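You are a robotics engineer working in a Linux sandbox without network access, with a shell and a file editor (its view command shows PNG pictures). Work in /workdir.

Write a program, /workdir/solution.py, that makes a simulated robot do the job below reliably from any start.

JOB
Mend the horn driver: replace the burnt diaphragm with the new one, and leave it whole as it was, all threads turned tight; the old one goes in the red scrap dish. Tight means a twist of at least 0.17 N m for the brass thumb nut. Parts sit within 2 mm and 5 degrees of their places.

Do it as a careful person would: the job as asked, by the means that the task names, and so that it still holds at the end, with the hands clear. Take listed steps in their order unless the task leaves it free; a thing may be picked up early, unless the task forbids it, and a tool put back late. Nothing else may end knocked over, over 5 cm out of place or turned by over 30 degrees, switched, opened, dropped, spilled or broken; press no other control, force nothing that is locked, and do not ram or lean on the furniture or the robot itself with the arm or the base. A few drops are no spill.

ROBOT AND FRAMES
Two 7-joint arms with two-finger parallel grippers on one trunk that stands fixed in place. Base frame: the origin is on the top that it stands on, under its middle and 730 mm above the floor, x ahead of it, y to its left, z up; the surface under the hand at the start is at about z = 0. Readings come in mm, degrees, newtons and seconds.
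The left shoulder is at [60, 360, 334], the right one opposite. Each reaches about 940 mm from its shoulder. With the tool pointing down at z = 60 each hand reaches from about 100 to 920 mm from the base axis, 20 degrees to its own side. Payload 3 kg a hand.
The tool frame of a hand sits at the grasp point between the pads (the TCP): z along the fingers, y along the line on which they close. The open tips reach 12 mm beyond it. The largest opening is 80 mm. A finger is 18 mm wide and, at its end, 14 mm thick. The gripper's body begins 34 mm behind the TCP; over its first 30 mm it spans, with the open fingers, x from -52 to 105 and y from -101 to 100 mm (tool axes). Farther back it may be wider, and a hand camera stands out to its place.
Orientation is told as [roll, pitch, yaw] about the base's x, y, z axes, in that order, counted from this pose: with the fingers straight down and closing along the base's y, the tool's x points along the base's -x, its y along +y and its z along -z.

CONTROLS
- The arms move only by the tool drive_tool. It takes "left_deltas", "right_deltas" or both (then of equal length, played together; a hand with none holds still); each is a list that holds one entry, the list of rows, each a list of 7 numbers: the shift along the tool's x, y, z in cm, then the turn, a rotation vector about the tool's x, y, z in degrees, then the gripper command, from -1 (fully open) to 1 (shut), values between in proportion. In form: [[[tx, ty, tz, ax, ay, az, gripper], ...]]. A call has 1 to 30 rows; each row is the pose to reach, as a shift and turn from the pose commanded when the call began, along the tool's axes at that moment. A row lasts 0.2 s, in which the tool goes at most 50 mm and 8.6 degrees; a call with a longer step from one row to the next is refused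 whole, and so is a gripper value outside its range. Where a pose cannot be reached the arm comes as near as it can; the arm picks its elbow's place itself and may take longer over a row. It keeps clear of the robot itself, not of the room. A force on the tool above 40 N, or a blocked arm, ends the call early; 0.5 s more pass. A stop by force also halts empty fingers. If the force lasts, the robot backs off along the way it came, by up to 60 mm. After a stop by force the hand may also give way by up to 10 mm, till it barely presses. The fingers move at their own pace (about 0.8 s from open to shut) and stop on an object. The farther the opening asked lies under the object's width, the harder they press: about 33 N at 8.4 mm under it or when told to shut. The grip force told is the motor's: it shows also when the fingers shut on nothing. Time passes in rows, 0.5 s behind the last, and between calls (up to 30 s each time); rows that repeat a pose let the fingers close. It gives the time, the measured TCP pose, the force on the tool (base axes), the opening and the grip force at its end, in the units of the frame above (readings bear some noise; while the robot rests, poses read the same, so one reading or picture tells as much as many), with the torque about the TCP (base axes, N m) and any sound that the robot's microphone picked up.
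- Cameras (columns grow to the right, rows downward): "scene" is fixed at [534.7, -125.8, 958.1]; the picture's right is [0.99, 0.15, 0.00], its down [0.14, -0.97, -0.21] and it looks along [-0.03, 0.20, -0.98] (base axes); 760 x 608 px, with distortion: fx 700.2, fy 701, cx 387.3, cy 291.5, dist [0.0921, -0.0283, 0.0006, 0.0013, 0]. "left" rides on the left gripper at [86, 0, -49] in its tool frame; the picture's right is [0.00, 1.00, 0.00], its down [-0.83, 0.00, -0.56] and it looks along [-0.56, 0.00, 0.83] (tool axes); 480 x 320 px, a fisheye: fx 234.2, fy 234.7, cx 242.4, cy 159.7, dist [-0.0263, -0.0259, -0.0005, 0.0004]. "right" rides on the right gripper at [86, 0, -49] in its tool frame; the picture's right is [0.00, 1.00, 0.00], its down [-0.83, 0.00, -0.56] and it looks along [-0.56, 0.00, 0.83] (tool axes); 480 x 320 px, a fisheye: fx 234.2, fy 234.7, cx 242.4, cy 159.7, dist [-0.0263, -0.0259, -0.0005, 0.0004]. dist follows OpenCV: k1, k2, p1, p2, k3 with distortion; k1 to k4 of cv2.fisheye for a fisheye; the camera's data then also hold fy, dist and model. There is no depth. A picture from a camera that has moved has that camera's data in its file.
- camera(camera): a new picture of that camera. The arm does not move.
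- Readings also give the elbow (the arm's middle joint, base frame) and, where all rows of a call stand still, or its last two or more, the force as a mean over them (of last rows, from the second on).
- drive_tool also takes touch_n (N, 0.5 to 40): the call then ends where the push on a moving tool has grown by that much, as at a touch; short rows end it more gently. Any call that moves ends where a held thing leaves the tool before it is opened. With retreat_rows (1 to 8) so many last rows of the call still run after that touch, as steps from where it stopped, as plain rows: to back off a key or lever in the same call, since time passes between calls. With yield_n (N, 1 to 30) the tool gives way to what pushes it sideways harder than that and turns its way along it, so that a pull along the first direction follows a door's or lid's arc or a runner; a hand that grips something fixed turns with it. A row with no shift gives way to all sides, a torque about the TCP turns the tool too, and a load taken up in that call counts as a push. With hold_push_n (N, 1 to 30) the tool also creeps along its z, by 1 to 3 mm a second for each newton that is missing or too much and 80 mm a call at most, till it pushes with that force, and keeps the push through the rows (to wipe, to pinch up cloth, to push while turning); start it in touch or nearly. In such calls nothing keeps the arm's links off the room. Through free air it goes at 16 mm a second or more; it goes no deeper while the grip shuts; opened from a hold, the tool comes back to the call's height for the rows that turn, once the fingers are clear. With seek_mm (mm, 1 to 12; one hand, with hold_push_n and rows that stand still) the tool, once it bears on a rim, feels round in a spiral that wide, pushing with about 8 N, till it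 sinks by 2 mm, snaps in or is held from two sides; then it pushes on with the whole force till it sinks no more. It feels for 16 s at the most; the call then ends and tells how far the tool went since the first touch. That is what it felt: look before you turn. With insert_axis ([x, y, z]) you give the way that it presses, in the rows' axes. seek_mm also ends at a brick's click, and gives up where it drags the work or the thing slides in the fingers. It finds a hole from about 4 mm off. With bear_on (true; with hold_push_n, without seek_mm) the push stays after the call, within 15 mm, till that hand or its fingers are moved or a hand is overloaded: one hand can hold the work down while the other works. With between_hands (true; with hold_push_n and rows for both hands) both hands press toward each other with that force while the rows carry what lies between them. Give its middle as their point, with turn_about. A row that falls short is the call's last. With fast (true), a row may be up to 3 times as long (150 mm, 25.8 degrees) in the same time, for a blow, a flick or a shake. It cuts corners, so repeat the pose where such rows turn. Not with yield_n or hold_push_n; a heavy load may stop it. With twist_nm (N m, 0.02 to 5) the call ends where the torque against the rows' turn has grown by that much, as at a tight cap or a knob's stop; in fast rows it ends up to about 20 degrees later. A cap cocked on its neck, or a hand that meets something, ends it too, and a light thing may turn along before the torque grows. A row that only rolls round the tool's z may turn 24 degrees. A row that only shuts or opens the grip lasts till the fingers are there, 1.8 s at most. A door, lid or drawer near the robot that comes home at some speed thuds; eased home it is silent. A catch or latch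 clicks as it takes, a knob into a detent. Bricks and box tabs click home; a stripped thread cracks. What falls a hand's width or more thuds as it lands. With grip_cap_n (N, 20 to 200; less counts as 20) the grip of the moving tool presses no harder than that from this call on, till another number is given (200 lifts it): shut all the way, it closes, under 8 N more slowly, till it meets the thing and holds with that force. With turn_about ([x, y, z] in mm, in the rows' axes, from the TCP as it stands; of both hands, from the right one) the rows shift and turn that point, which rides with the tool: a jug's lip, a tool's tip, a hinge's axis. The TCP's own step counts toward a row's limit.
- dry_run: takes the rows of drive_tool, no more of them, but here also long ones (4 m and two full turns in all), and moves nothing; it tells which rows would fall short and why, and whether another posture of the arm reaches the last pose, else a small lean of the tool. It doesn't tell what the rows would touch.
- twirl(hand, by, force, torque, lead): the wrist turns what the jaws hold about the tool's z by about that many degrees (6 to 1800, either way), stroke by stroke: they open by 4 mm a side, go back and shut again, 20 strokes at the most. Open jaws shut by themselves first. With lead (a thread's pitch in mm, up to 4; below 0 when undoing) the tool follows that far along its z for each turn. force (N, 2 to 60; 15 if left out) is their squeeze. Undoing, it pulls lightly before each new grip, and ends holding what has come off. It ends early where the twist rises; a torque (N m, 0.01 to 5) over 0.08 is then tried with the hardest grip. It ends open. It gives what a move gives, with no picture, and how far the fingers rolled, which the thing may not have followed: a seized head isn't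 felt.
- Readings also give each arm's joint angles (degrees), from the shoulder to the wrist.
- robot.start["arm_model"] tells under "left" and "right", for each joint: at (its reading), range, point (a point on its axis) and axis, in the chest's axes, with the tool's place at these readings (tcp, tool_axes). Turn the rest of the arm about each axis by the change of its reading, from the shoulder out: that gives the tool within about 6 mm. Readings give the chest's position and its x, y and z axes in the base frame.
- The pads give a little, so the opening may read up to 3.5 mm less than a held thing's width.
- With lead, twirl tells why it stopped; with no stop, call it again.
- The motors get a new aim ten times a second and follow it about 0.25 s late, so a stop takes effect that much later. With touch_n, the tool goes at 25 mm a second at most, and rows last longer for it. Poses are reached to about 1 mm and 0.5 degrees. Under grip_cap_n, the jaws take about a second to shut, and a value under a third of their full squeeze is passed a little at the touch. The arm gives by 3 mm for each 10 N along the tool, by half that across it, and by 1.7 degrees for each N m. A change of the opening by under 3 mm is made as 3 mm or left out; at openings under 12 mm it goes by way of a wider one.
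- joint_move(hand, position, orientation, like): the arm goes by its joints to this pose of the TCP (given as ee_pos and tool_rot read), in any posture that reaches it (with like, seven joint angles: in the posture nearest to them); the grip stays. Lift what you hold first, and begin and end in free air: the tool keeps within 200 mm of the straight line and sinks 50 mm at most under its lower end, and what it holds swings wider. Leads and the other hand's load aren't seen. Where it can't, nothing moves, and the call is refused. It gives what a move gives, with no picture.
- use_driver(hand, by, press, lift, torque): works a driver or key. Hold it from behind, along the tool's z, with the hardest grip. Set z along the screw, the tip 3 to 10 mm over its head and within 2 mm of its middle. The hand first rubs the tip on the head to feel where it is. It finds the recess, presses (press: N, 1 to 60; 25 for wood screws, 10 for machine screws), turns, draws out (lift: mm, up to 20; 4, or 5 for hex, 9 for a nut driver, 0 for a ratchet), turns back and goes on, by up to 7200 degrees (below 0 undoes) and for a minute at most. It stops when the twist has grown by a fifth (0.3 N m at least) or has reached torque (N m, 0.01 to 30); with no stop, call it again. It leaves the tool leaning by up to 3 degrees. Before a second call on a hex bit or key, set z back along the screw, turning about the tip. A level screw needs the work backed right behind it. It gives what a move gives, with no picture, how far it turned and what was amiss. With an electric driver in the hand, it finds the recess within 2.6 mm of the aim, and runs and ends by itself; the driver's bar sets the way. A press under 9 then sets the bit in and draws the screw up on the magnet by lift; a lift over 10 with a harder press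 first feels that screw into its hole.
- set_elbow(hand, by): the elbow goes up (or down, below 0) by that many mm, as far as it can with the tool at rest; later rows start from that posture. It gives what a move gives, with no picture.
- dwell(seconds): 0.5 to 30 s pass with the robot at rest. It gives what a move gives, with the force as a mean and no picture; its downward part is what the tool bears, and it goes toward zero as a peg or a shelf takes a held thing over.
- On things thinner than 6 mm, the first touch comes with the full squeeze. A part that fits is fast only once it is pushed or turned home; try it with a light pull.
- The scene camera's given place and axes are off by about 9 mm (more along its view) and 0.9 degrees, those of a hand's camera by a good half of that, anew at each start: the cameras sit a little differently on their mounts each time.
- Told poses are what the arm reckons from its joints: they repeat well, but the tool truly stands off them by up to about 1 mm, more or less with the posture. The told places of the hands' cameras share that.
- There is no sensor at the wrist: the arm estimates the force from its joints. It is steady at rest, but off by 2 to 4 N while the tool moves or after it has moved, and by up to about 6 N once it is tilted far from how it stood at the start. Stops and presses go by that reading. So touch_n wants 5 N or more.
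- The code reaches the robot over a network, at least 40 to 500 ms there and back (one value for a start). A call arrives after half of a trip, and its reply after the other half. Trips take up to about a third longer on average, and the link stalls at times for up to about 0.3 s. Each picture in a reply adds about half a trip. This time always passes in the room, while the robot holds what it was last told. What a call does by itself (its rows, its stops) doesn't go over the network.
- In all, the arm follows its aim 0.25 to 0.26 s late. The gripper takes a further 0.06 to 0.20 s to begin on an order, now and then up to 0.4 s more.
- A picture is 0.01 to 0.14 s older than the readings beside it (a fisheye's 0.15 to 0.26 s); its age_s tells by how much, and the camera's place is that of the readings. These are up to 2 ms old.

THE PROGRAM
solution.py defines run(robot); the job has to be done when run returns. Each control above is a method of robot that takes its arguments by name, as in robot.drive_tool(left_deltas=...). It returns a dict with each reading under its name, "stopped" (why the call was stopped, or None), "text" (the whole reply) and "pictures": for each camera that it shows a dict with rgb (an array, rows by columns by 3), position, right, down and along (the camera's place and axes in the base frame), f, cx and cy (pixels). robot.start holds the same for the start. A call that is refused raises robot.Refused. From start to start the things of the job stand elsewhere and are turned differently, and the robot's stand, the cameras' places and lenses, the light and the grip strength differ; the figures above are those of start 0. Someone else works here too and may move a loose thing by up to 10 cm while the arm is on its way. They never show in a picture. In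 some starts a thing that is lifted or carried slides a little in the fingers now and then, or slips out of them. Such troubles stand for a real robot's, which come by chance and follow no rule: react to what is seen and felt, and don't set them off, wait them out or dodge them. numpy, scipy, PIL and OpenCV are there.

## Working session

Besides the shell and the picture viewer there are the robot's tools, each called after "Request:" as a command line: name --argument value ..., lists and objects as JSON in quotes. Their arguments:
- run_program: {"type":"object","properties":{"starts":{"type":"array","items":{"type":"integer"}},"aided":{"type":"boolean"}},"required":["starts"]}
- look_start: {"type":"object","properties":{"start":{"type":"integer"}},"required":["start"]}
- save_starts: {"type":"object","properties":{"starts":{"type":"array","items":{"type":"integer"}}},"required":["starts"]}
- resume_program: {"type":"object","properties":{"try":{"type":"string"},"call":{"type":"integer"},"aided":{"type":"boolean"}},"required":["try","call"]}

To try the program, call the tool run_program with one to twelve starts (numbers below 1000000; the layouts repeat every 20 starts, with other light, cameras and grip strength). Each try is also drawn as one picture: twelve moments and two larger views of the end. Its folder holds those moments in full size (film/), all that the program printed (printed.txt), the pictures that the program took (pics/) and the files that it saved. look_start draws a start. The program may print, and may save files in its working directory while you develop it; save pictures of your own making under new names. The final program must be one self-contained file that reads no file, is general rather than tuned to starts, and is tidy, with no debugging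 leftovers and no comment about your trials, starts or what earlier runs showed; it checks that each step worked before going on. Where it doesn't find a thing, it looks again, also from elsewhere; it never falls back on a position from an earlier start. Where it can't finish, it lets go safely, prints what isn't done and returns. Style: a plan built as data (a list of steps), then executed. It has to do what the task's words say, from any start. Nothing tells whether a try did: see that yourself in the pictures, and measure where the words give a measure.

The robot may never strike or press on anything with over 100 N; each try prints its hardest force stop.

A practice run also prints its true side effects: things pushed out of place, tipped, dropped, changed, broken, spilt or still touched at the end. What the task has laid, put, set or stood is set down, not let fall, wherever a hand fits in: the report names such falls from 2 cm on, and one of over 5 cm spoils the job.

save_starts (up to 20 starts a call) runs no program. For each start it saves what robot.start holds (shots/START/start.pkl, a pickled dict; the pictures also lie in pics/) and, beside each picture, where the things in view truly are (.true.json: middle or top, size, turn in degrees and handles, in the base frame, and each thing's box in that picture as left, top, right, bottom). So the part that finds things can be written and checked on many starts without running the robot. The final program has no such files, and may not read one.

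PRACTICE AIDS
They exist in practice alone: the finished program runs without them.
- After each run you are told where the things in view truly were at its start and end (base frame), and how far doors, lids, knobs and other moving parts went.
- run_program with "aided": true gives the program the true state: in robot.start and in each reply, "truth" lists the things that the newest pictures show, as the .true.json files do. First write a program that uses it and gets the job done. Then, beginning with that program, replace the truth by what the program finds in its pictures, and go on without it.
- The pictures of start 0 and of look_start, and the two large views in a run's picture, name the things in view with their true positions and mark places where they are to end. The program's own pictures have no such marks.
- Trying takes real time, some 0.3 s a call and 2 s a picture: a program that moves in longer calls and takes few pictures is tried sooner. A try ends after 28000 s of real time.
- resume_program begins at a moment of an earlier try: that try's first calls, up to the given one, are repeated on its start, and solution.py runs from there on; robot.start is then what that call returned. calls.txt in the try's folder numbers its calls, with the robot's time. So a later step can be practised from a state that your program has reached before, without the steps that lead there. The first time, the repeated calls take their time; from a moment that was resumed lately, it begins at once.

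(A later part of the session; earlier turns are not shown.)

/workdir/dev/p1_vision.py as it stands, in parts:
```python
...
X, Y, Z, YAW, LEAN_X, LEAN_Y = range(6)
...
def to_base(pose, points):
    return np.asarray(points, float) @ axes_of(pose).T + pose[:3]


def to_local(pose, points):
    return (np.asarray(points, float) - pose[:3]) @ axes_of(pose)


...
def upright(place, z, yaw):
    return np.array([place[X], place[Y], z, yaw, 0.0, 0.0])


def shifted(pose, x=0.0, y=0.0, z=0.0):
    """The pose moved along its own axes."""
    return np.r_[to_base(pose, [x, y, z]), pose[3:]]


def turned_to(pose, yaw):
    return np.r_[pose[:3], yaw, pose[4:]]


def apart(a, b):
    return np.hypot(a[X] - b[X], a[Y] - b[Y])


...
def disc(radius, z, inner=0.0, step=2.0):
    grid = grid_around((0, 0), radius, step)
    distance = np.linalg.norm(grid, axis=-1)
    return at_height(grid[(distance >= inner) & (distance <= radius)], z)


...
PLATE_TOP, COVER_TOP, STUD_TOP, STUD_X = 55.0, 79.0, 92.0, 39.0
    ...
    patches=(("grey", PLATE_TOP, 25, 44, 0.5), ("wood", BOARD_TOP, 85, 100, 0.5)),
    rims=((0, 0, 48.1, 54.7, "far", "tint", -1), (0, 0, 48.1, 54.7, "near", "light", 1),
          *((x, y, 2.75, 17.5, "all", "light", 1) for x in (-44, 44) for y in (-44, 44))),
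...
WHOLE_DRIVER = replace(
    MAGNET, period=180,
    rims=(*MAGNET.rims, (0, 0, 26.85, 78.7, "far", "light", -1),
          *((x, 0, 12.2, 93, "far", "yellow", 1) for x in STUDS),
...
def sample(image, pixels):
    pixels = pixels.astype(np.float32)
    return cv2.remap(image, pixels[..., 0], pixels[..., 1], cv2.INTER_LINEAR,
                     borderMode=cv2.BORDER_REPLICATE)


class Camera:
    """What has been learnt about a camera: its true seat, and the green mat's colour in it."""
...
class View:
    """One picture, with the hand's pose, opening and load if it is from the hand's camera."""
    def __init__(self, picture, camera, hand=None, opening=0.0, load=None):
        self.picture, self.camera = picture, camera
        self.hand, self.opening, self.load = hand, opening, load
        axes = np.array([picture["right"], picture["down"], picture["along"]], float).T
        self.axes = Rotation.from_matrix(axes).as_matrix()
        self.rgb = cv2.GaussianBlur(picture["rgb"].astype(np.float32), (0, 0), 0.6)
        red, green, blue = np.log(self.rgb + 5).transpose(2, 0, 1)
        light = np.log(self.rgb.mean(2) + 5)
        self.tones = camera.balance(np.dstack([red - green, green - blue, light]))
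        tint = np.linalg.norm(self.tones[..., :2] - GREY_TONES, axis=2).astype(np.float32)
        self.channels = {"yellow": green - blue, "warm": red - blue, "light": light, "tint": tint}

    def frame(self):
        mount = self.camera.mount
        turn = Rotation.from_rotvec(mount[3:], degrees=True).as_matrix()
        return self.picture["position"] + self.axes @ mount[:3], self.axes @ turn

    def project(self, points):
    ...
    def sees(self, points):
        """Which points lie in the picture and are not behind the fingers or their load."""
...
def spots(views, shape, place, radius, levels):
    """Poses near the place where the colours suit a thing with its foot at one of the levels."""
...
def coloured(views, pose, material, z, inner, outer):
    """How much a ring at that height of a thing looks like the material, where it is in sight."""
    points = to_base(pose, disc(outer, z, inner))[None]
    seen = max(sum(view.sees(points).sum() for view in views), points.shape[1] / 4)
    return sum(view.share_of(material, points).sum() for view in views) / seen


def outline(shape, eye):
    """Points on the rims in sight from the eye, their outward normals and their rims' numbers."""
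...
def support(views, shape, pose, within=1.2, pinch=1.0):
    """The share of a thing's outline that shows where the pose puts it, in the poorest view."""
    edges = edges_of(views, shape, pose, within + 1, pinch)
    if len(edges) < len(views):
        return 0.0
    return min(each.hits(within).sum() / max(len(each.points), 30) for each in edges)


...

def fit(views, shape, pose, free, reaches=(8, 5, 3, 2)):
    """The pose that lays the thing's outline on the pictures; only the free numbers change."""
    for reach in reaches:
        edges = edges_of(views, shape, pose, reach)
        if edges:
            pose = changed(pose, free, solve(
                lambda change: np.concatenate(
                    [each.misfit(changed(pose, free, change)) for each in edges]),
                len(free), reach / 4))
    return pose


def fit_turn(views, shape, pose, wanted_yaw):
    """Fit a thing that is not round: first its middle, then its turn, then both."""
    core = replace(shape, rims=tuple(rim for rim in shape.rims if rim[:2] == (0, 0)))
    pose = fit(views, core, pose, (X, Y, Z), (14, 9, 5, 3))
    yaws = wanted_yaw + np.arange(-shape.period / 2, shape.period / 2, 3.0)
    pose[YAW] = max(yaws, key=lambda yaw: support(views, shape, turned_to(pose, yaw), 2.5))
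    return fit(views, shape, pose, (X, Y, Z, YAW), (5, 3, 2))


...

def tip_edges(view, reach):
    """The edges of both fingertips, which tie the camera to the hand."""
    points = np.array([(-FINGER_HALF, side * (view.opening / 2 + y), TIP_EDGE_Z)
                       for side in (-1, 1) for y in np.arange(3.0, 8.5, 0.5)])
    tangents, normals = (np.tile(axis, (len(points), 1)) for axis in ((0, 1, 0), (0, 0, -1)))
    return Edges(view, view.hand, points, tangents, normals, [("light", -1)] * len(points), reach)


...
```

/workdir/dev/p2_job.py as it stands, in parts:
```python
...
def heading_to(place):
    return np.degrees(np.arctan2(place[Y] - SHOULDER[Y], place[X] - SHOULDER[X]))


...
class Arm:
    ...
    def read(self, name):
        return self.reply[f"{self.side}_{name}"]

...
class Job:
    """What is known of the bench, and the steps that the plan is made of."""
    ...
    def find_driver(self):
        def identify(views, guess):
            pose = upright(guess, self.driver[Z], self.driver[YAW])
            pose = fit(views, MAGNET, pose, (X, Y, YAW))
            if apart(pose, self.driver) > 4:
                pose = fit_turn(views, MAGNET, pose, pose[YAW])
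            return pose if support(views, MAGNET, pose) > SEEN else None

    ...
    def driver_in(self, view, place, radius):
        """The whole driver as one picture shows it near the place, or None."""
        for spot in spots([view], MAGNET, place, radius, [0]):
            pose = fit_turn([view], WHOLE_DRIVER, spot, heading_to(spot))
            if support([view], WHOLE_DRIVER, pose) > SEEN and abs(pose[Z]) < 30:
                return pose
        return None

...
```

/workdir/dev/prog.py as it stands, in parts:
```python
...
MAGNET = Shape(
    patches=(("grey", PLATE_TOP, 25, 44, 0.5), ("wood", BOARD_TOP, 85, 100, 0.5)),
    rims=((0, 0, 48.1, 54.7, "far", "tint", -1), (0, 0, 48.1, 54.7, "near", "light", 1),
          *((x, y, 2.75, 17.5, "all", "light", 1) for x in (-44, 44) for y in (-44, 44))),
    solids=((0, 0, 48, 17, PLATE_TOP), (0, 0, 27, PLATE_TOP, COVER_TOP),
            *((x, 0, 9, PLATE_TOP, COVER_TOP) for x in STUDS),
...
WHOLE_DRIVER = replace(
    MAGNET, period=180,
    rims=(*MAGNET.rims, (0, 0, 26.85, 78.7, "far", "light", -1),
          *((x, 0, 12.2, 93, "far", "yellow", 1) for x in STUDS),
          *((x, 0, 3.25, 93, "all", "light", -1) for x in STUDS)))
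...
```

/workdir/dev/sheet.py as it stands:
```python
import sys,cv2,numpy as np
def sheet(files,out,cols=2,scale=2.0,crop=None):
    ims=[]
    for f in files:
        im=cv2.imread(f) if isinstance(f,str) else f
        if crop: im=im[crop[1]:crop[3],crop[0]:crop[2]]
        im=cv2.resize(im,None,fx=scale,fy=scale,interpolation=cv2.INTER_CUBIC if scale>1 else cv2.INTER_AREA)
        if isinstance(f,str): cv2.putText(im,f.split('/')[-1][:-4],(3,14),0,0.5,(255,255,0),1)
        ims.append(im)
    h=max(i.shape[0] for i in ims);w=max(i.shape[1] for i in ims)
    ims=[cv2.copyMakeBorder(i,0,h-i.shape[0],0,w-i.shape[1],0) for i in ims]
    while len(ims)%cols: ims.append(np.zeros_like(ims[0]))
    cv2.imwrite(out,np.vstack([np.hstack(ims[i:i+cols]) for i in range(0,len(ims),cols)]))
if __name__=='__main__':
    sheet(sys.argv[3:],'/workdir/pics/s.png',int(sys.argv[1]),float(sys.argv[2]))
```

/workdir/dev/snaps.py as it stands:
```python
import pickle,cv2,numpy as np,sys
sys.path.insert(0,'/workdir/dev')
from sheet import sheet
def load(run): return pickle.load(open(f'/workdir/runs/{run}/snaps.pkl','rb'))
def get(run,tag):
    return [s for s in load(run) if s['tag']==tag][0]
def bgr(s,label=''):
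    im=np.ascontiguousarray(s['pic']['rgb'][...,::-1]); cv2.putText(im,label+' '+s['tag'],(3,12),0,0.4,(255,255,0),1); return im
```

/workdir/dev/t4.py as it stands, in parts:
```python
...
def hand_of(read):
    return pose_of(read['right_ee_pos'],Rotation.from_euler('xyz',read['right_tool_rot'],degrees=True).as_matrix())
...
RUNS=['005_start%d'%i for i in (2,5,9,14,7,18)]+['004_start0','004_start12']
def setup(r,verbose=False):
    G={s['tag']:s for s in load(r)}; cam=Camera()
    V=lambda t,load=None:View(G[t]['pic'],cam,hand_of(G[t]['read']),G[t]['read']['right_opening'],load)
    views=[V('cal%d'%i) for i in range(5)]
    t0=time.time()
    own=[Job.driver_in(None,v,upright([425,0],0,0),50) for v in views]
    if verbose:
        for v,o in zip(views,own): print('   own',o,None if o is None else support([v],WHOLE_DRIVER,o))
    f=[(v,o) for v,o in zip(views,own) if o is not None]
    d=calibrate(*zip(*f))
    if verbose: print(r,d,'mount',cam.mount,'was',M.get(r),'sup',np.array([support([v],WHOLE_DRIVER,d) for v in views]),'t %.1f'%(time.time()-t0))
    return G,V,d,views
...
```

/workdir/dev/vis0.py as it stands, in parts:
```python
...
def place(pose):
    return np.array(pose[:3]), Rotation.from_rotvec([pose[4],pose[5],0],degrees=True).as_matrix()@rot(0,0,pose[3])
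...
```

```bash
cd /workdir/dev && cat > t5.py <<'EOF'
from t4 import *
for r in RUNS[:6]:
    G={s['tag']:s for s in load(r)}; cam=Camera()
    V=lambda t,load=None:View(G[t]['pic'],cam,hand_of(G[t]['read']),G[t]['read']['right_opening'],load)
    for i in range(7):
        v=V('cal%d'%i); sp=spots([v],replace(MAGNET,least=0.2),upright([425,0],0,0),50,[0])
        p=sp[0]; f=fit_turn([v],WHOLE_DRIVER,p,45)
        print(r,i,p[:2],round(coloured([v],p,*MAGNET.patches[0][:4]),2),round(coloured([v],p,*MAGNET.patches[1][:4]),2),len(spots([v],MAGNET,upright([425,0],0,0),50,[0])),f[:4],round(support([v],WHOLE_DRIVER,f),2))
EOF
python3 t5.py
```

```text
005_start2 0 [405.   4.] 0.88 0.95 1 [408.41   5.97  11.29  44.69] 0.92
005_start2 1 [419.  14.] 0.89 0.91 1 [408.85   5.29  11.51  44.9 ] 0.87
005_start2 2 [407.   0.] 0.91 0.79 1 [419.19  -1.72  10.65  44.92] 0.73
005_start2 3 [417.  -2.] 0.87 0.91 1 [426.63   8.55  11.26  44.7 ] 0.85
005_start2 4 [421.  14.] 0.95 0.79 1 [416.13  16.08  11.52  44.85] 0.83
005_start2 5 [423.  20.] 0.76 0.72 0 [418.21  11.79  -1.91  22.6 ] 0.25
005_start2 6 [409.  16.] 0.9 0.96 1 [411.82   7.71  12.46  44.95] 0.84
005_start5 0 [405.   0.] 0.91 0.94 1 [413.58   3.77   1.1   44.57] 0.9
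005_start5 1 [415.  10.] 0.84 0.91 1 [414.25   5.32   0.82  44.63] 0.87
005_start5 2 [419.  10.] 0.9 0.85 1 [418.42   4.38   1.4   44.58] 0.78
005_start5 3 [415.   8.] 0.85 0.91 1 [419.05   8.61   1.05  44.59] 0.85
005_start5 4 [411.  12.] 0.93 0.81 1 [409.19  16.73  15.1   38.46] 0.31
005_start5 5 [411.   6.] 0.92 0.63 1 [414.28   5.34  -0.22  44.53] 0.88
005_start5 6 [417.  12.] 0.88 0.96 1 [414.79   5.17   2.61  44.68] 0.81
005_start9 0 [411.   2.] 0.9 0.94 1 [416.27   5.77   5.96  44.84] 0.9
005_start9 1 [421.  12.] 0.87 0.91 1 [415.88   6.42   6.21  44.93] 0.91
005_start9 2 [411.  10.] 0.92 0.82 1 [417.8    5.28   6.26  45.14] 0.86
005_start9 3 [411.   2.] 0.86 0.91 1 [419.07   7.23   6.12  44.85] 0.88
005_start9 4 [417.   8.] 0.93 0.8 1 [416.96   8.57   6.26  45.29] 0.83
005_start9 5 [413.   6.] 0.92 0.59 1 [414.52   5.41   4.78  44.76] 0.92
005_start9 6 [415.  14.] 0.91 0.97 1 [417.27   7.95   6.48  45.07] 0.85
005_start14 0 [407.   2.] 0.96 0.91 1 [421.07  11.63  -9.11  44.79] 0.93
005_start14 1 [409.   2.] 0.92 0.84 1 [414.23   4.59   2.14  44.89] 0.29
005_start14 2 [413.   6.] 0.8 0.89 1 [415.21   7.43  -3.09  30.78] 0.44
005_start14 3 [421.  12.] 0.91 0.86 1 [420.81   9.39   6.15 -46.79] 0.24
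005_start14 4 [413.   8.] 0.9 0.86 1 [413.15  12.16   9.97   0.65] 0.31
005_start14 5 [419.  12.] 0.92 0.62 1 [418.75  13.2    2.35  44.83] 0.33
005_start14 6 [421.  14.] 0.85 0.93 1 [418.09   8.83 -10.46  44.87] 0.82
005_start7 0 [405.   0.] 0.9 0.95 1 [411.61   3.31   5.18  44.7 ] 0.92
005_start7 1 [417.  10.] 0.86 0.91 1 [412.57   3.72   5.66  44.72] 0.87
005_start7 2 [413.   4.] 0.89 0.82 1 [420.2    1.53   5.6   44.8 ] 0.78
005_start7 3 [415.   4.] 0.84 0.91 1 [422.64   9.68   5.28  44.67] 0.86
005_start7 4 [411.  12.] 0.93 0.8 1 [414.02  12.31   5.34  45.06] 0.81
005_start7 5 [407.   2.] 0.93 0.59 1 [410.97   2.87   2.34  44.57] 0.91
005_start7 6 [411.  12.] 0.9 0.98 1 [413.39   5.29   7.4   44.87] 0.85
005_start18 0 [403.   2.] 0.9 0.94 1 [409.86   5.31   6.51  45.03] 0.89
005_start18 1 [415.  12.] 0.88 0.91 1 [409.44   5.31   6.68  45.1 ] 0.86
005_start18 2 [411.   4.] 0.92 0.81 1 [418.66  -0.21   6.81  45.03] 0.8
005_start18 3 [417.   4.] 0.87 0.91 1 [424.21   9.06   6.61  45.01] 0.85
005_start18 4 [417.  14.] 0.93 0.79 1 [408.71  20.66  19.85  40.36] 0.31
005_start18 5 [405.   4.] 0.91 0.59 1 [408.37   3.78   3.1   44.87] 0.9
005_start18 6 [411.  14.] 0.9 0.97 1 [411.3    7.09   8.43  45.2 ] 0.86
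```

```bash
cd /workdir/dev && python3 - <<'EOF'
s=open('p1_vision.py').read()
def rep(a,b):
    global s
    assert s.count(a)==1,a
    s=s.replace(a,b)
a=s.index('def fit_turn'); b=s.index('def tip_edges')
s=s[:a]+'''def fit_roughly(views, shape, pose, radius, rise):
    """The pose moved, by up to radius sideways and rise in height, to the strongest outline."""
    shifts = np.concatenate([disc(radius, z, step=1.5) for z in np.arange(-rise, rise + 1, 3.0)])
    scores = np.zeros(len(shifts))
    for view in views:
        points, normals, numbers = outline(shape, to_local(pose, view.frame()[0]))
        for number, (*_, channel, sign) in enumerate(shape.rims):
            rows = np.flatnonzero((numbers == number) & view.sees(to_base(pose, points)))[::2]
            if channel and rows.size:
                inside, outside = (
                    sample(view.channels[channel], view.project(
                        to_base(pose, points[rows] + side * normals[rows]) + shifts[:, None]))
                    for side in (-1.3, 1.3))
                scores += np.tanh(sign * (inside - outside) / 0.15).sum(1)
    return np.r_[pose[:3] + shifts[scores.argmax()], pose[3:]]


def fit_turn(views, shape, pose, radius, rise):
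    """Fit a thing that is not round: first its middle, then its turn, then both."""
    core = replace(shape, rims=tuple(rim for rim in shape.rims if rim[:2] == (0, 0)))
    pose = fit(views, core, fit_roughly(views, core, pose, radius, rise), (X, Y, Z), (3, 2))
    yaws = pose[YAW] + np.arange(-shape.period / 2, shape.period / 2, 3.0)
    pose[YAW] = max(yaws, key=lambda yaw: support(views, shape, turned_to(pose, yaw), 2.5))
    return fit(views, shape, pose, (X, Y, Z, YAW))


def fit_lying(views, shape, pose):
    """Fit a loose part, which may lean any way; also tell how much of its outline shows."""
    free = (X, Y, Z, LEAN_X, LEAN_Y) + ((YAW,) if shape.period else ())
    leans = [pose[4:]] + [25 * np.array([np.cos(a), np.sin(a)]) for a in np.arange(6) * np.pi / 3]
    middle = to_base(pose, (0, 0, shape.patches[0][1]))
    best, best_support = pose, -1.0
    for lean in leans:
        guess = shifted(np.r_[middle, pose[YAW], lean], z=-shape.patches[0][1])
        guess = (fit_turn if shape.period else fit_roughly)(views, shape, guess, 10, 9)
        guess = fit(views, shape, guess, free)
        share = support(views, shape, guess)
        if share > best_support + 0.03:
            best, best_support = guess, share
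        if best_support > 0.75:
            break
    return best, best_support


'''+s[b:]
rep('reaches=(8, 5, 3, 2)','reaches=(5, 3, 2)')
rep('''    MAGNET, period=180,
''','''    MAGNET, period=180, least=0.5,
    patches=(("black", COVER_TOP, 0, 25, 0.5), ("paper", PLATE_TOP, 32, 46, 0.5)),
''')
open('p1_vision.py','w').write(s)
s=open('p2_job.py').read()
rep('''        for spot in spots([view], MAGNET, place, radius, [0]):
            pose = fit_turn([view], WHOLE_DRIVER, spot, heading_to(spot))''','''        for spot in spots([view], MAGNET, place, radius, [0]):
            pose = fit_turn([view], WHOLE_DRIVER, spot, 25, 15)''')
rep('''            pose = upright(guess, self.driver[Z], self.driver[YAW])
            pose = fit(views, MAGNET, pose, (X, Y, YAW))
            if apart(pose, self.driver) > 4:
                pose = fit_turn(views, MAGNET, pose, pose[YAW])
''','''            pose = fit_turn(views, MAGNET, turned_to(guess, self.driver[YAW]), 15, 0)
            pose = fit(views, MAGNET, upright(pose, self.driver[Z], pose[YAW]), (X, Y, YAW), (3, 2))
''')
open('p2_job.py','w').write(s)
EOF
cat p1_vision.py p2_job.py > prog.py; cat > t5.py <<'EOF'
from t4 import *
for r in RUNS[:6]:
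    G={s['tag']:s for s in load(r)}; cam=Camera()
    V=lambda t,load=None:View(G[t]['pic'],cam,hand_of(G[t]['read']),G[t]['read']['right_opening'],load)
    for i in range(7):
        v=V('cal%d'%i); sp=spots([v],replace(MAGNET,least=0.2),upright([425,0],0,0),50,[0])
        p=sp[0]; t=time.time(); f=fit_turn([v],WHOLE_DRIVER,p,25,15); t=time.time()-t
        q=spots([v],WHOLE_DRIVER,upright([425,0],0,0),150,[0])
        print(r,i,p[:2],[a[:2] for a in q],f[:4],round(support([v],WHOLE_DRIVER,f),2),round(t,2))
EOF
python3 t5.py
```

```text
005_start2 0 [405.   4.] [array([413.,  12.])] [408.41   5.97  11.29  44.69] 0.92 0.57
005_start2 1 [419.  14.] [array([415.,  12.])] [408.85   5.29  11.51  44.9 ] 0.86 0.55
005_start2 2 [407.   0.] [array([423.,  -2.])] [419.2   -1.72  10.66  44.92] 0.73 0.55
005_start2 3 [417.  -2.] [array([425.,   6.])] [426.63   8.55  11.27  44.7 ] 0.85 0.57
005_start2 4 [421.  14.] [array([415.,  18.])] [416.13  16.08  11.51  44.85] 0.83 0.57
005_start2 5 [423.  20.] [array([413.,  10.])] [405.87   1.99   6.56  44.97] 0.9 0.51
005_start2 6 [409.  16.] [array([415.,   6.])] [411.83   7.71  12.47  44.96] 0.84 0.48
005_start5 0 [405.   0.] [array([415.,   6.])] [413.58   3.78   1.1   44.57] 0.9 0.38
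005_start5 1 [415.  10.] [array([415.,   8.])] [414.25   5.32   0.82  44.63] 0.87 0.39
005_start5 2 [419.  10.] [array([417.,   4.])] [418.42   4.39   1.39  44.58] 0.78 0.39
005_start5 3 [415.   8.] [array([417.,   6.])] [419.05   8.61   1.05  44.59] 0.85 0.39
005_start5 4 [411.  12.] [array([413.,  12.])] [409.26  16.72  15.01  38.42] 0.3 0.4
005_start5 5 [411.   6.] [array([415.,   4.])] [414.28   5.34  -0.22  44.52] 0.88 0.35
005_start5 6 [417.  12.] [array([413.,   4.])] [414.79   5.17   2.61  44.68] 0.81 0.42
005_start9 0 [411.   2.] [array([421.,  10.])] [416.28   5.77   5.96  44.84] 0.9 0.37
005_start9 1 [421.  12.] [array([421.,  12.])] [415.88   6.42   6.21  44.93] 0.91 0.38
005_start9 2 [411.  10.] [array([413.,   6.])] [417.8    5.28   6.26  45.14] 0.86 0.38
005_start9 3 [411.   2.] [array([415.,   2.])] [419.07   7.23   6.12  44.85] 0.88 0.38
005_start9 4 [417.   8.] [array([417.,  12.])] [416.96   8.57   6.26  45.29] 0.83 0.38
005_start9 5 [413.   6.] [array([421.,  10.])] [414.52   5.41   4.78  44.76] 0.93 0.35
005_start9 6 [415.  14.] [array([415.,   8.])] [417.27   7.95   6.48  45.07] 0.85 0.58
005_start14 0 [407.   2.] [array([417.,   8.])] [421.07  11.63  -9.1   44.79] 0.93 0.54
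005_start14 1 [409.   2.] [array([419.,  10.])] [420.88  11.5   -9.13  44.81] 0.9 0.39
005_start14 2 [413.   6.] [array([415.,   6.])] [420.85   1.71   8.65  31.11] 0.26 0.41
005_start14 3 [421.  12.] [array([415.,   4.])] [413.16   1.32  -9.27  44.79] 0.86 0.41
005_start14 4 [413.   8.] [array([419.,   6.])] [413.16  12.13   9.93   0.65] 0.31 0.4
005_start14 5 [419.  12.] [array([419.,  10.]), array([325., 110.])] [423.08  14.15  -5.79  44.82] 0.87 0.41
005_start14 6 [421.  14.] [array([419.,  10.])] [418.09   8.83 -10.46  44.87] 0.82 0.67
005_start7 0 [405.   0.] [array([415.,   6.])] [411.61   3.31   5.18  44.7 ] 0.92 0.63
005_start7 1 [417.  10.] [array([417.,   8.])] [412.57   3.72   5.66  44.72] 0.87 0.68
005_start7 2 [413.   4.] [array([415.,   2.]), array([297.,  78.])] [420.2    1.53   5.61  44.8 ] 0.79 0.7
005_start7 3 [415.   4.] [array([419.,   6.])] [422.64   9.68   5.28  44.67] 0.86 0.7
005_start7 4 [411.  12.] [array([411.,  14.])] [414.02  12.31   5.34  45.06] 0.81 0.7
005_start7 5 [407.   2.] [array([415.,   4.]), array([321., 108.])] [410.97   2.87   2.34  44.58] 0.91 0.65
005_start7 6 [411.  12.] [array([411.,   4.])] [413.39   5.29   7.4   44.87] 0.85 0.76
005_start18 0 [403.   2.] [array([413.,  10.])] [409.86   5.31   6.52  45.04] 0.89 0.71
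005_start18 1 [415.  12.] [array([413.,  10.])] [409.44   5.31   6.68  45.09] 0.86 0.72
005_start18 2 [411.   4.] [array([413.,  -2.]), array([305.,  90.])] [418.66  -0.21   6.81  45.03] 0.8 0.7
005_start18 3 [417.   4.] [array([419.,   4.])] [424.21   9.06   6.61  45.01] 0.85 0.71
005_start18 4 [417.  14.] [array([411.,  16.])] [414.84  14.28   6.55  45.31] 0.79 0.73
005_start18 5 [405.   4.] [array([413.,   6.])] [408.37   3.78   3.1   44.88] 0.9 0.64
005_start18 6 [411.  14.] [array([407.,   6.])] [411.3    7.09   8.43  45.2 ] 0.86 0.77
```

```bash
cd /workdir/dev && cat > draw.py <<'EOF'
import cv2,numpy as np
import prog as P
from sheet import sheet
def draw(view,items,centre=None,half=75,scale=3,label=''):
    im=cv2.resize(np.ascontiguousarray(view.picture['rgb'][...,::-1]),None,fx=scale,fy=scale,interpolation=cv2.INTER_CUBIC)
    for (shape,pose,*rest),c in zip(items,[(0,255,0),(255,0,255),(255,255,0),(0,255,255)]):
        pts,_,_=P.outline(shape,P.to_local(pose,view.frame()[0]))
        if rest: pts=pts*(1,rest[0],1)
        B=P.to_base(pose,pts); uv=view.project(B)[view.sees(B)]
        for p in uv: cv2.circle(im,tuple(int(round((a+.5)*scale-.5)) for a in p),1,c,-1)
    if half:
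        c=view.project(np.array(centre if centre is not None else P.to_base(items[0][1],(0,0,items[0][0].patches[0][1]))))
        im=cv2.copyMakeBorder(im,*[half*scale]*4,0); x,y=(np.clip(c,0,(479,319))*scale).astype(int)
        im=im[y:y+2*half*scale,x:x+2*half*scale].copy()
    cv2.putText(im,label,(3,14),0,0.5,(255,255,0),1)
    return im
EOF
cat > t5.py <<'EOF'
from t4 import *
from draw import *
ims=[]
for r,i in (('005_start5',4),('005_start14',2),('005_start14',4)):
    G={s['tag']:s for s in load(r)}; cam=Camera()
    V=lambda t,load=None:View(G[t]['pic'],cam,hand_of(G[t]['read']),G[t]['read']['right_opening'],load)
    v=V('cal%d'%i); p=spots([v],MAGNET,upright([425,0],0,0),50,[0])[0]
    core=replace(WHOLE_DRIVER,rims=tuple(rim for rim in WHOLE_DRIVER.rims if rim[:2]==(0,0)))
    f=fit_roughly([v],core,p,25,15); print(f)
    ims.append(draw(v,[(core,f)],half=100))
sheet(ims,'../pics/s.png',3,1)
EOF
python3 t5.py
```

```text
[408.5  15.5  15.    0.    0.    0. ]
[422.5   0.5  12.    0.    0.    0. ]
[412.   11.5   9.    0.    0.    0. ]
```

View /workdir/pics/s.png

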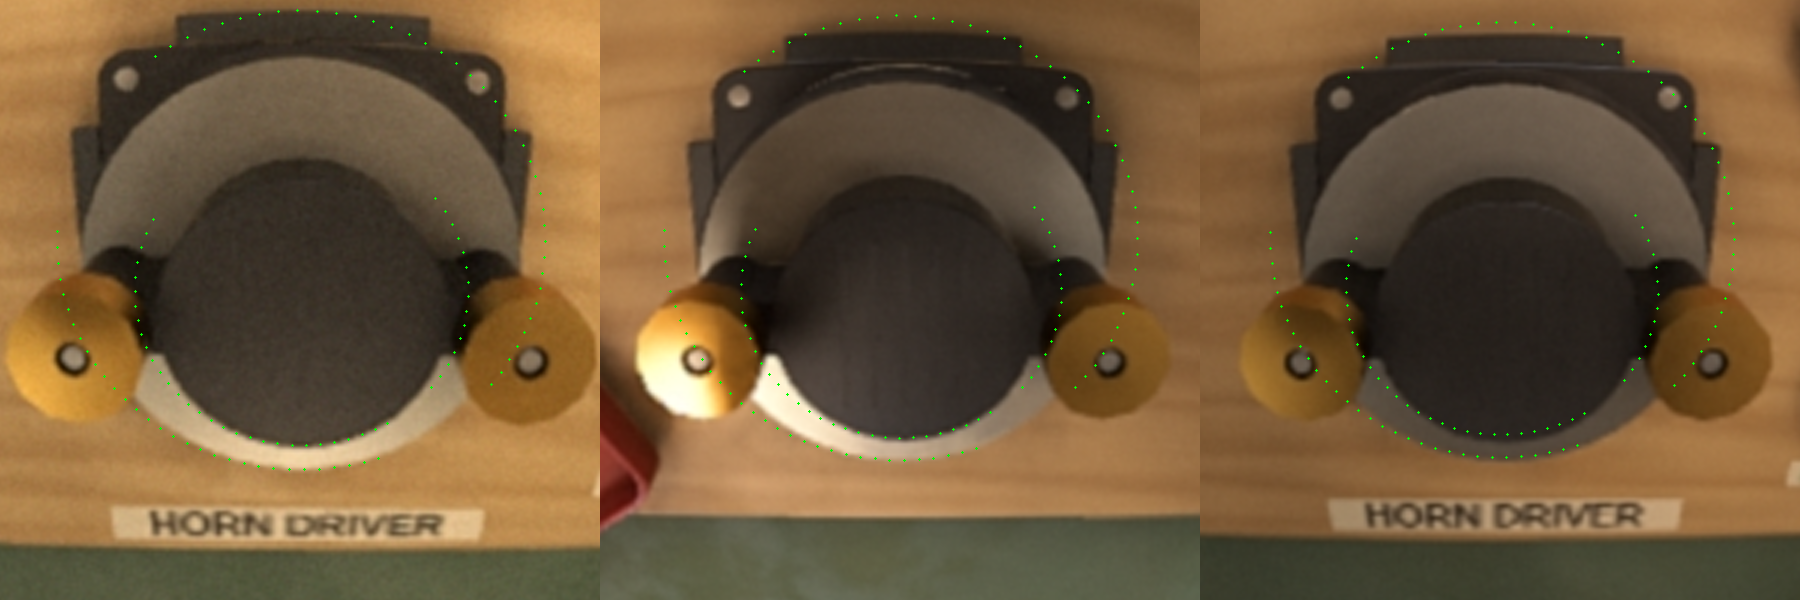

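```bash
cd /workdir/dev && python3 - <<'EOF'
s=open('p1_vision.py').read()
def rep(a,b):
    global s
    assert s.count(a)==1,a
    s=s.replace(a,b)
rep('''(0, 0, 48.1, 54.7, "far", "tint", -1), (0, 0, 48.1, 54.7, "near", "light", 1),''','''(0, 0, 48.1, 54.7, "all", "pale", 1),''')
rep('''        self.channels = {"yellow": green - blue, "warm": red - blue, "light": light, "tint": tint}''','''        self.channels = {"yellow": green - blue, "warm": red - blue, "light": light,
                         "tint": tint, "pale": light - 4 * tint}''')
rep('''    MAGNET, period=180, least=0.5,
    patches=(("black", COVER_TOP, 0, 25, 0.5), ("paper", PLATE_TOP, 32, 46, 0.5)),
''','''    MAGNET, period=180,
''')
open('p1_vision.py','w').write(s)
EOF
cat p1_vision.py p2_job.py > prog.py; cat > t5.py <<'EOF'
from t4 import *
for r in RUNS[:6]:
    G={s['tag']:s for s in load(r)}; cam=Camera()
    V=lambda t,load=None:View(G[t]['pic'],cam,hand_of(G[t]['read']),G[t]['read']['right_opening'],load)
    for i in range(7):
        v=V('cal%d'%i); sp=spots([v],replace(MAGNET,least=0.2),upright([425,0],0,0),50,[0])
        p=sp[0]; t=time.time(); f=fit_turn([v],WHOLE_DRIVER,p,25,15); t=time.time()-t
        print(r,i,p[:2],f[:4],round(support([v],WHOLE_DRIVER,f),2),round(t,2))
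EOF
python3 t5.py
```

```text
005_start2 0 [405.   4.] [408.38   5.95  11.35  44.7 ] 0.95 0.56
005_start2 1 [419.  14.] [408.86   5.3   11.5   44.9 ] 0.95 0.54
005_start2 2 [407.   0.] [419.11  -1.64  10.53  44.95] 0.9 0.54
005_start2 3 [417.  -2.] [426.65   8.54  11.28  44.7 ] 0.95 0.53
005_start2 4 [421.  14.] [416.17  16.07  11.48  44.85] 0.95 0.54
005_start2 5 [423.  20.] [405.89   2.04   6.55  45.01] 0.92 0.49
005_start2 6 [409.  16.] [411.86   7.72  12.53  44.95] 0.96 0.54
005_start5 0 [405.   0.] [413.54   3.77   1.1   44.59] 0.96 0.39
005_start5 1 [415.  10.] [414.1    5.14   1.07  44.65] 0.97 0.39
005_start5 2 [419.  10.] [418.51   4.28   1.55  44.62] 0.94 0.51
005_start5 3 [415.   8.] [419.18   8.75   1.27  44.59] 0.96 0.6
005_start5 4 [411.  12.] [414.94   9.25   1.56  44.79] 0.95 0.39
005_start5 5 [411.   6.] [414.3    5.37  -0.22  44.53] 0.89 0.36
005_start5 6 [417.  12.] [414.74   5.11   2.62  44.69] 0.98 0.44
005_start9 0 [411.   2.] [416.28   5.77   5.95  44.84] 0.96 0.39
005_start9 1 [421.  12.] [415.9    6.42   6.19  44.93] 0.98 0.36
005_start9 2 [411.  10.] [417.77   5.31   6.2   45.15] 0.96 0.41
005_start9 3 [411.   2.] [419.04   7.22   6.08  44.84] 0.98 0.38
005_start9 4 [417.   8.] [416.98   8.53   6.21  45.29] 0.94 0.37
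005_start9 5 [413.   6.] [414.54   5.43   4.77  44.76] 0.94 0.34
005_start9 6 [415.  14.] [417.29   7.93   6.45  45.07] 0.98 0.4
005_start14 0 [407.   2.] [421.04  11.63  -9.06  44.79] 0.97 0.38
005_start14 1 [409.   2.] [420.87  11.49  -9.12  44.81] 0.97 0.37
005_start14 2 [413.   6.] [420.19   1.91   7.57  30.66] 0.3 0.39
005_start14 3 [421.  12.] [413.17   1.31  -9.29  44.8 ] 0.95 0.37
005_start14 4 [413.   8.] [422.05   2.51  -9.18  44.96] 0.94 0.39
005_start14 5 [419.  12.] [423.09  14.17  -5.8   44.83] 0.88 0.34
005_start14 6 [421.  14.] [418.09   8.83 -10.5   44.87] 0.98 0.53
005_start7 0 [405.   0.] [411.58   3.27   5.25  44.7 ] 0.97 0.58
005_start7 1 [417.  10.] [412.51   3.67   5.75  44.71] 0.98 0.56
005_start7 2 [413.   4.] [420.3    1.45   5.79  44.81] 0.92 0.5
005_start7 3 [415.   4.] [422.7    9.77   5.42  44.68] 0.97 0.43
005_start7 4 [411.  12.] [413.96  12.36   5.43  45.05] 0.95 0.38
005_start7 5 [407.   2.] [410.98   2.88   2.34  44.57] 0.92 0.32
005_start7 6 [411.  12.] [413.39   5.26   7.46  44.87] 0.97 0.39
005_start18 0 [403.   2.] [409.83   5.28   6.59  45.03] 0.96 0.37
005_start18 1 [415.  12.] [409.44   5.3    6.7   45.1 ] 0.96 0.36
005_start18 2 [411.   4.] [418.63  -0.19   6.77  45.04] 0.93 0.38
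005_start18 3 [417.   4.] [424.19   9.06   6.6   45.  ] 0.95 0.4
005_start18 4 [417.  14.] [414.85  14.27   6.52  45.31] 0.94 0.36
005_start18 5 [405.   4.] [408.38   3.79   3.09  44.88] 0.92 0.33
005_start18 6 [411.  14.] [411.32   7.09   8.5   45.2 ] 0.96 0.39
```

```bash
cd /workdir/dev && python3 - <<'EOF'
s=open('p2_job.py').read()
def rep(a,b):
    global s
    assert s.count(a)==1,a
    s=s.replace(a,b)
rep('''spots([view], MAGNET, place, radius, [0]):''','''spots([view], MAGNET, place, radius, [place[Z]]):''')
open('p2_job.py','w').write(s)
s=open('t4.py').read()
rep("for i in range(5)]","for i in (0,4,1,2,5)]")
rep("own=[Job.driver_in(None,v,upright([425,0],0,0),50) for v in views]","p0=Job.driver_in(None,views[0],upright([425,0],0,0),220); own=[Job.driver_in(None,v,p0,50) for v in views]")
rep("        for v,o in zip(views,own): print","        for v,o in zip(views,own):\n          if o is None: print")
open('t4.py','w').write(s)
EOF
cat p1_vision.py p2_job.py > prog.py; python3 t4.py
```

```text
   own None None
005_start2 [417.79   7.09  37.2   44.5    0.     0.  ] mount [ -4.28  21.13 -17.18   0.18  -0.46   0.22] was [-4.18 -0.1  14.01  0.16 -0.62  0.69] sup [0.95 0.95 0.94 0.89 0.1 ] t 2.5
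005_start5 [416.64   6.78   0.43  45.2    0.     0.  ] mount [-1.32  0.    1.89 -0.81  0.41 -0.42] was [-1.03  0.04  2.04 -0.79  0.28 -0.18] sup [0.96 0.95 0.99 0.93 0.95] t 2.8
005_start9 [417.42   6.9    0.4   45.23   0.     0.  ] mount [-2.09 -2.37  5.5  -0.11  0.56 -0.07] was [-2.06 -2.    5.23 -0.06  0.55 -0.13] sup [0.96 0.95 0.99 0.95 0.94] t 2.7
005_start14 [417.06   6.41   0.19  45.07   0.     0.  ] mount [ -1.1    0.53 -11.22   0.16   0.11  -0.23] was [ -1.1    0.72 -11.47   0.17   0.11  -0.16] sup [0.96 0.94 0.97 0.91 0.88] t 2.7
005_start7 [417.21   6.94   0.43  44.93   0.     0.  ] mount [-1.7   1.23  7.34 -0.37  0.1  -0.03] was [-2.02  1.17  7.35 -0.37  0.16  0.01] sup [0.97 0.95 0.86 0.93 0.92] t 2.7
005_start18 [416.74   7.09  -0.08  45.01   0.     0.  ] mount [-4.    1.67  9.23  0.08  0.07  0.13] was [-4.1   2.26  8.77  0.15  0.14 -0.04] sup [0.96 0.94 0.96 0.94 0.91] t 2.9
```

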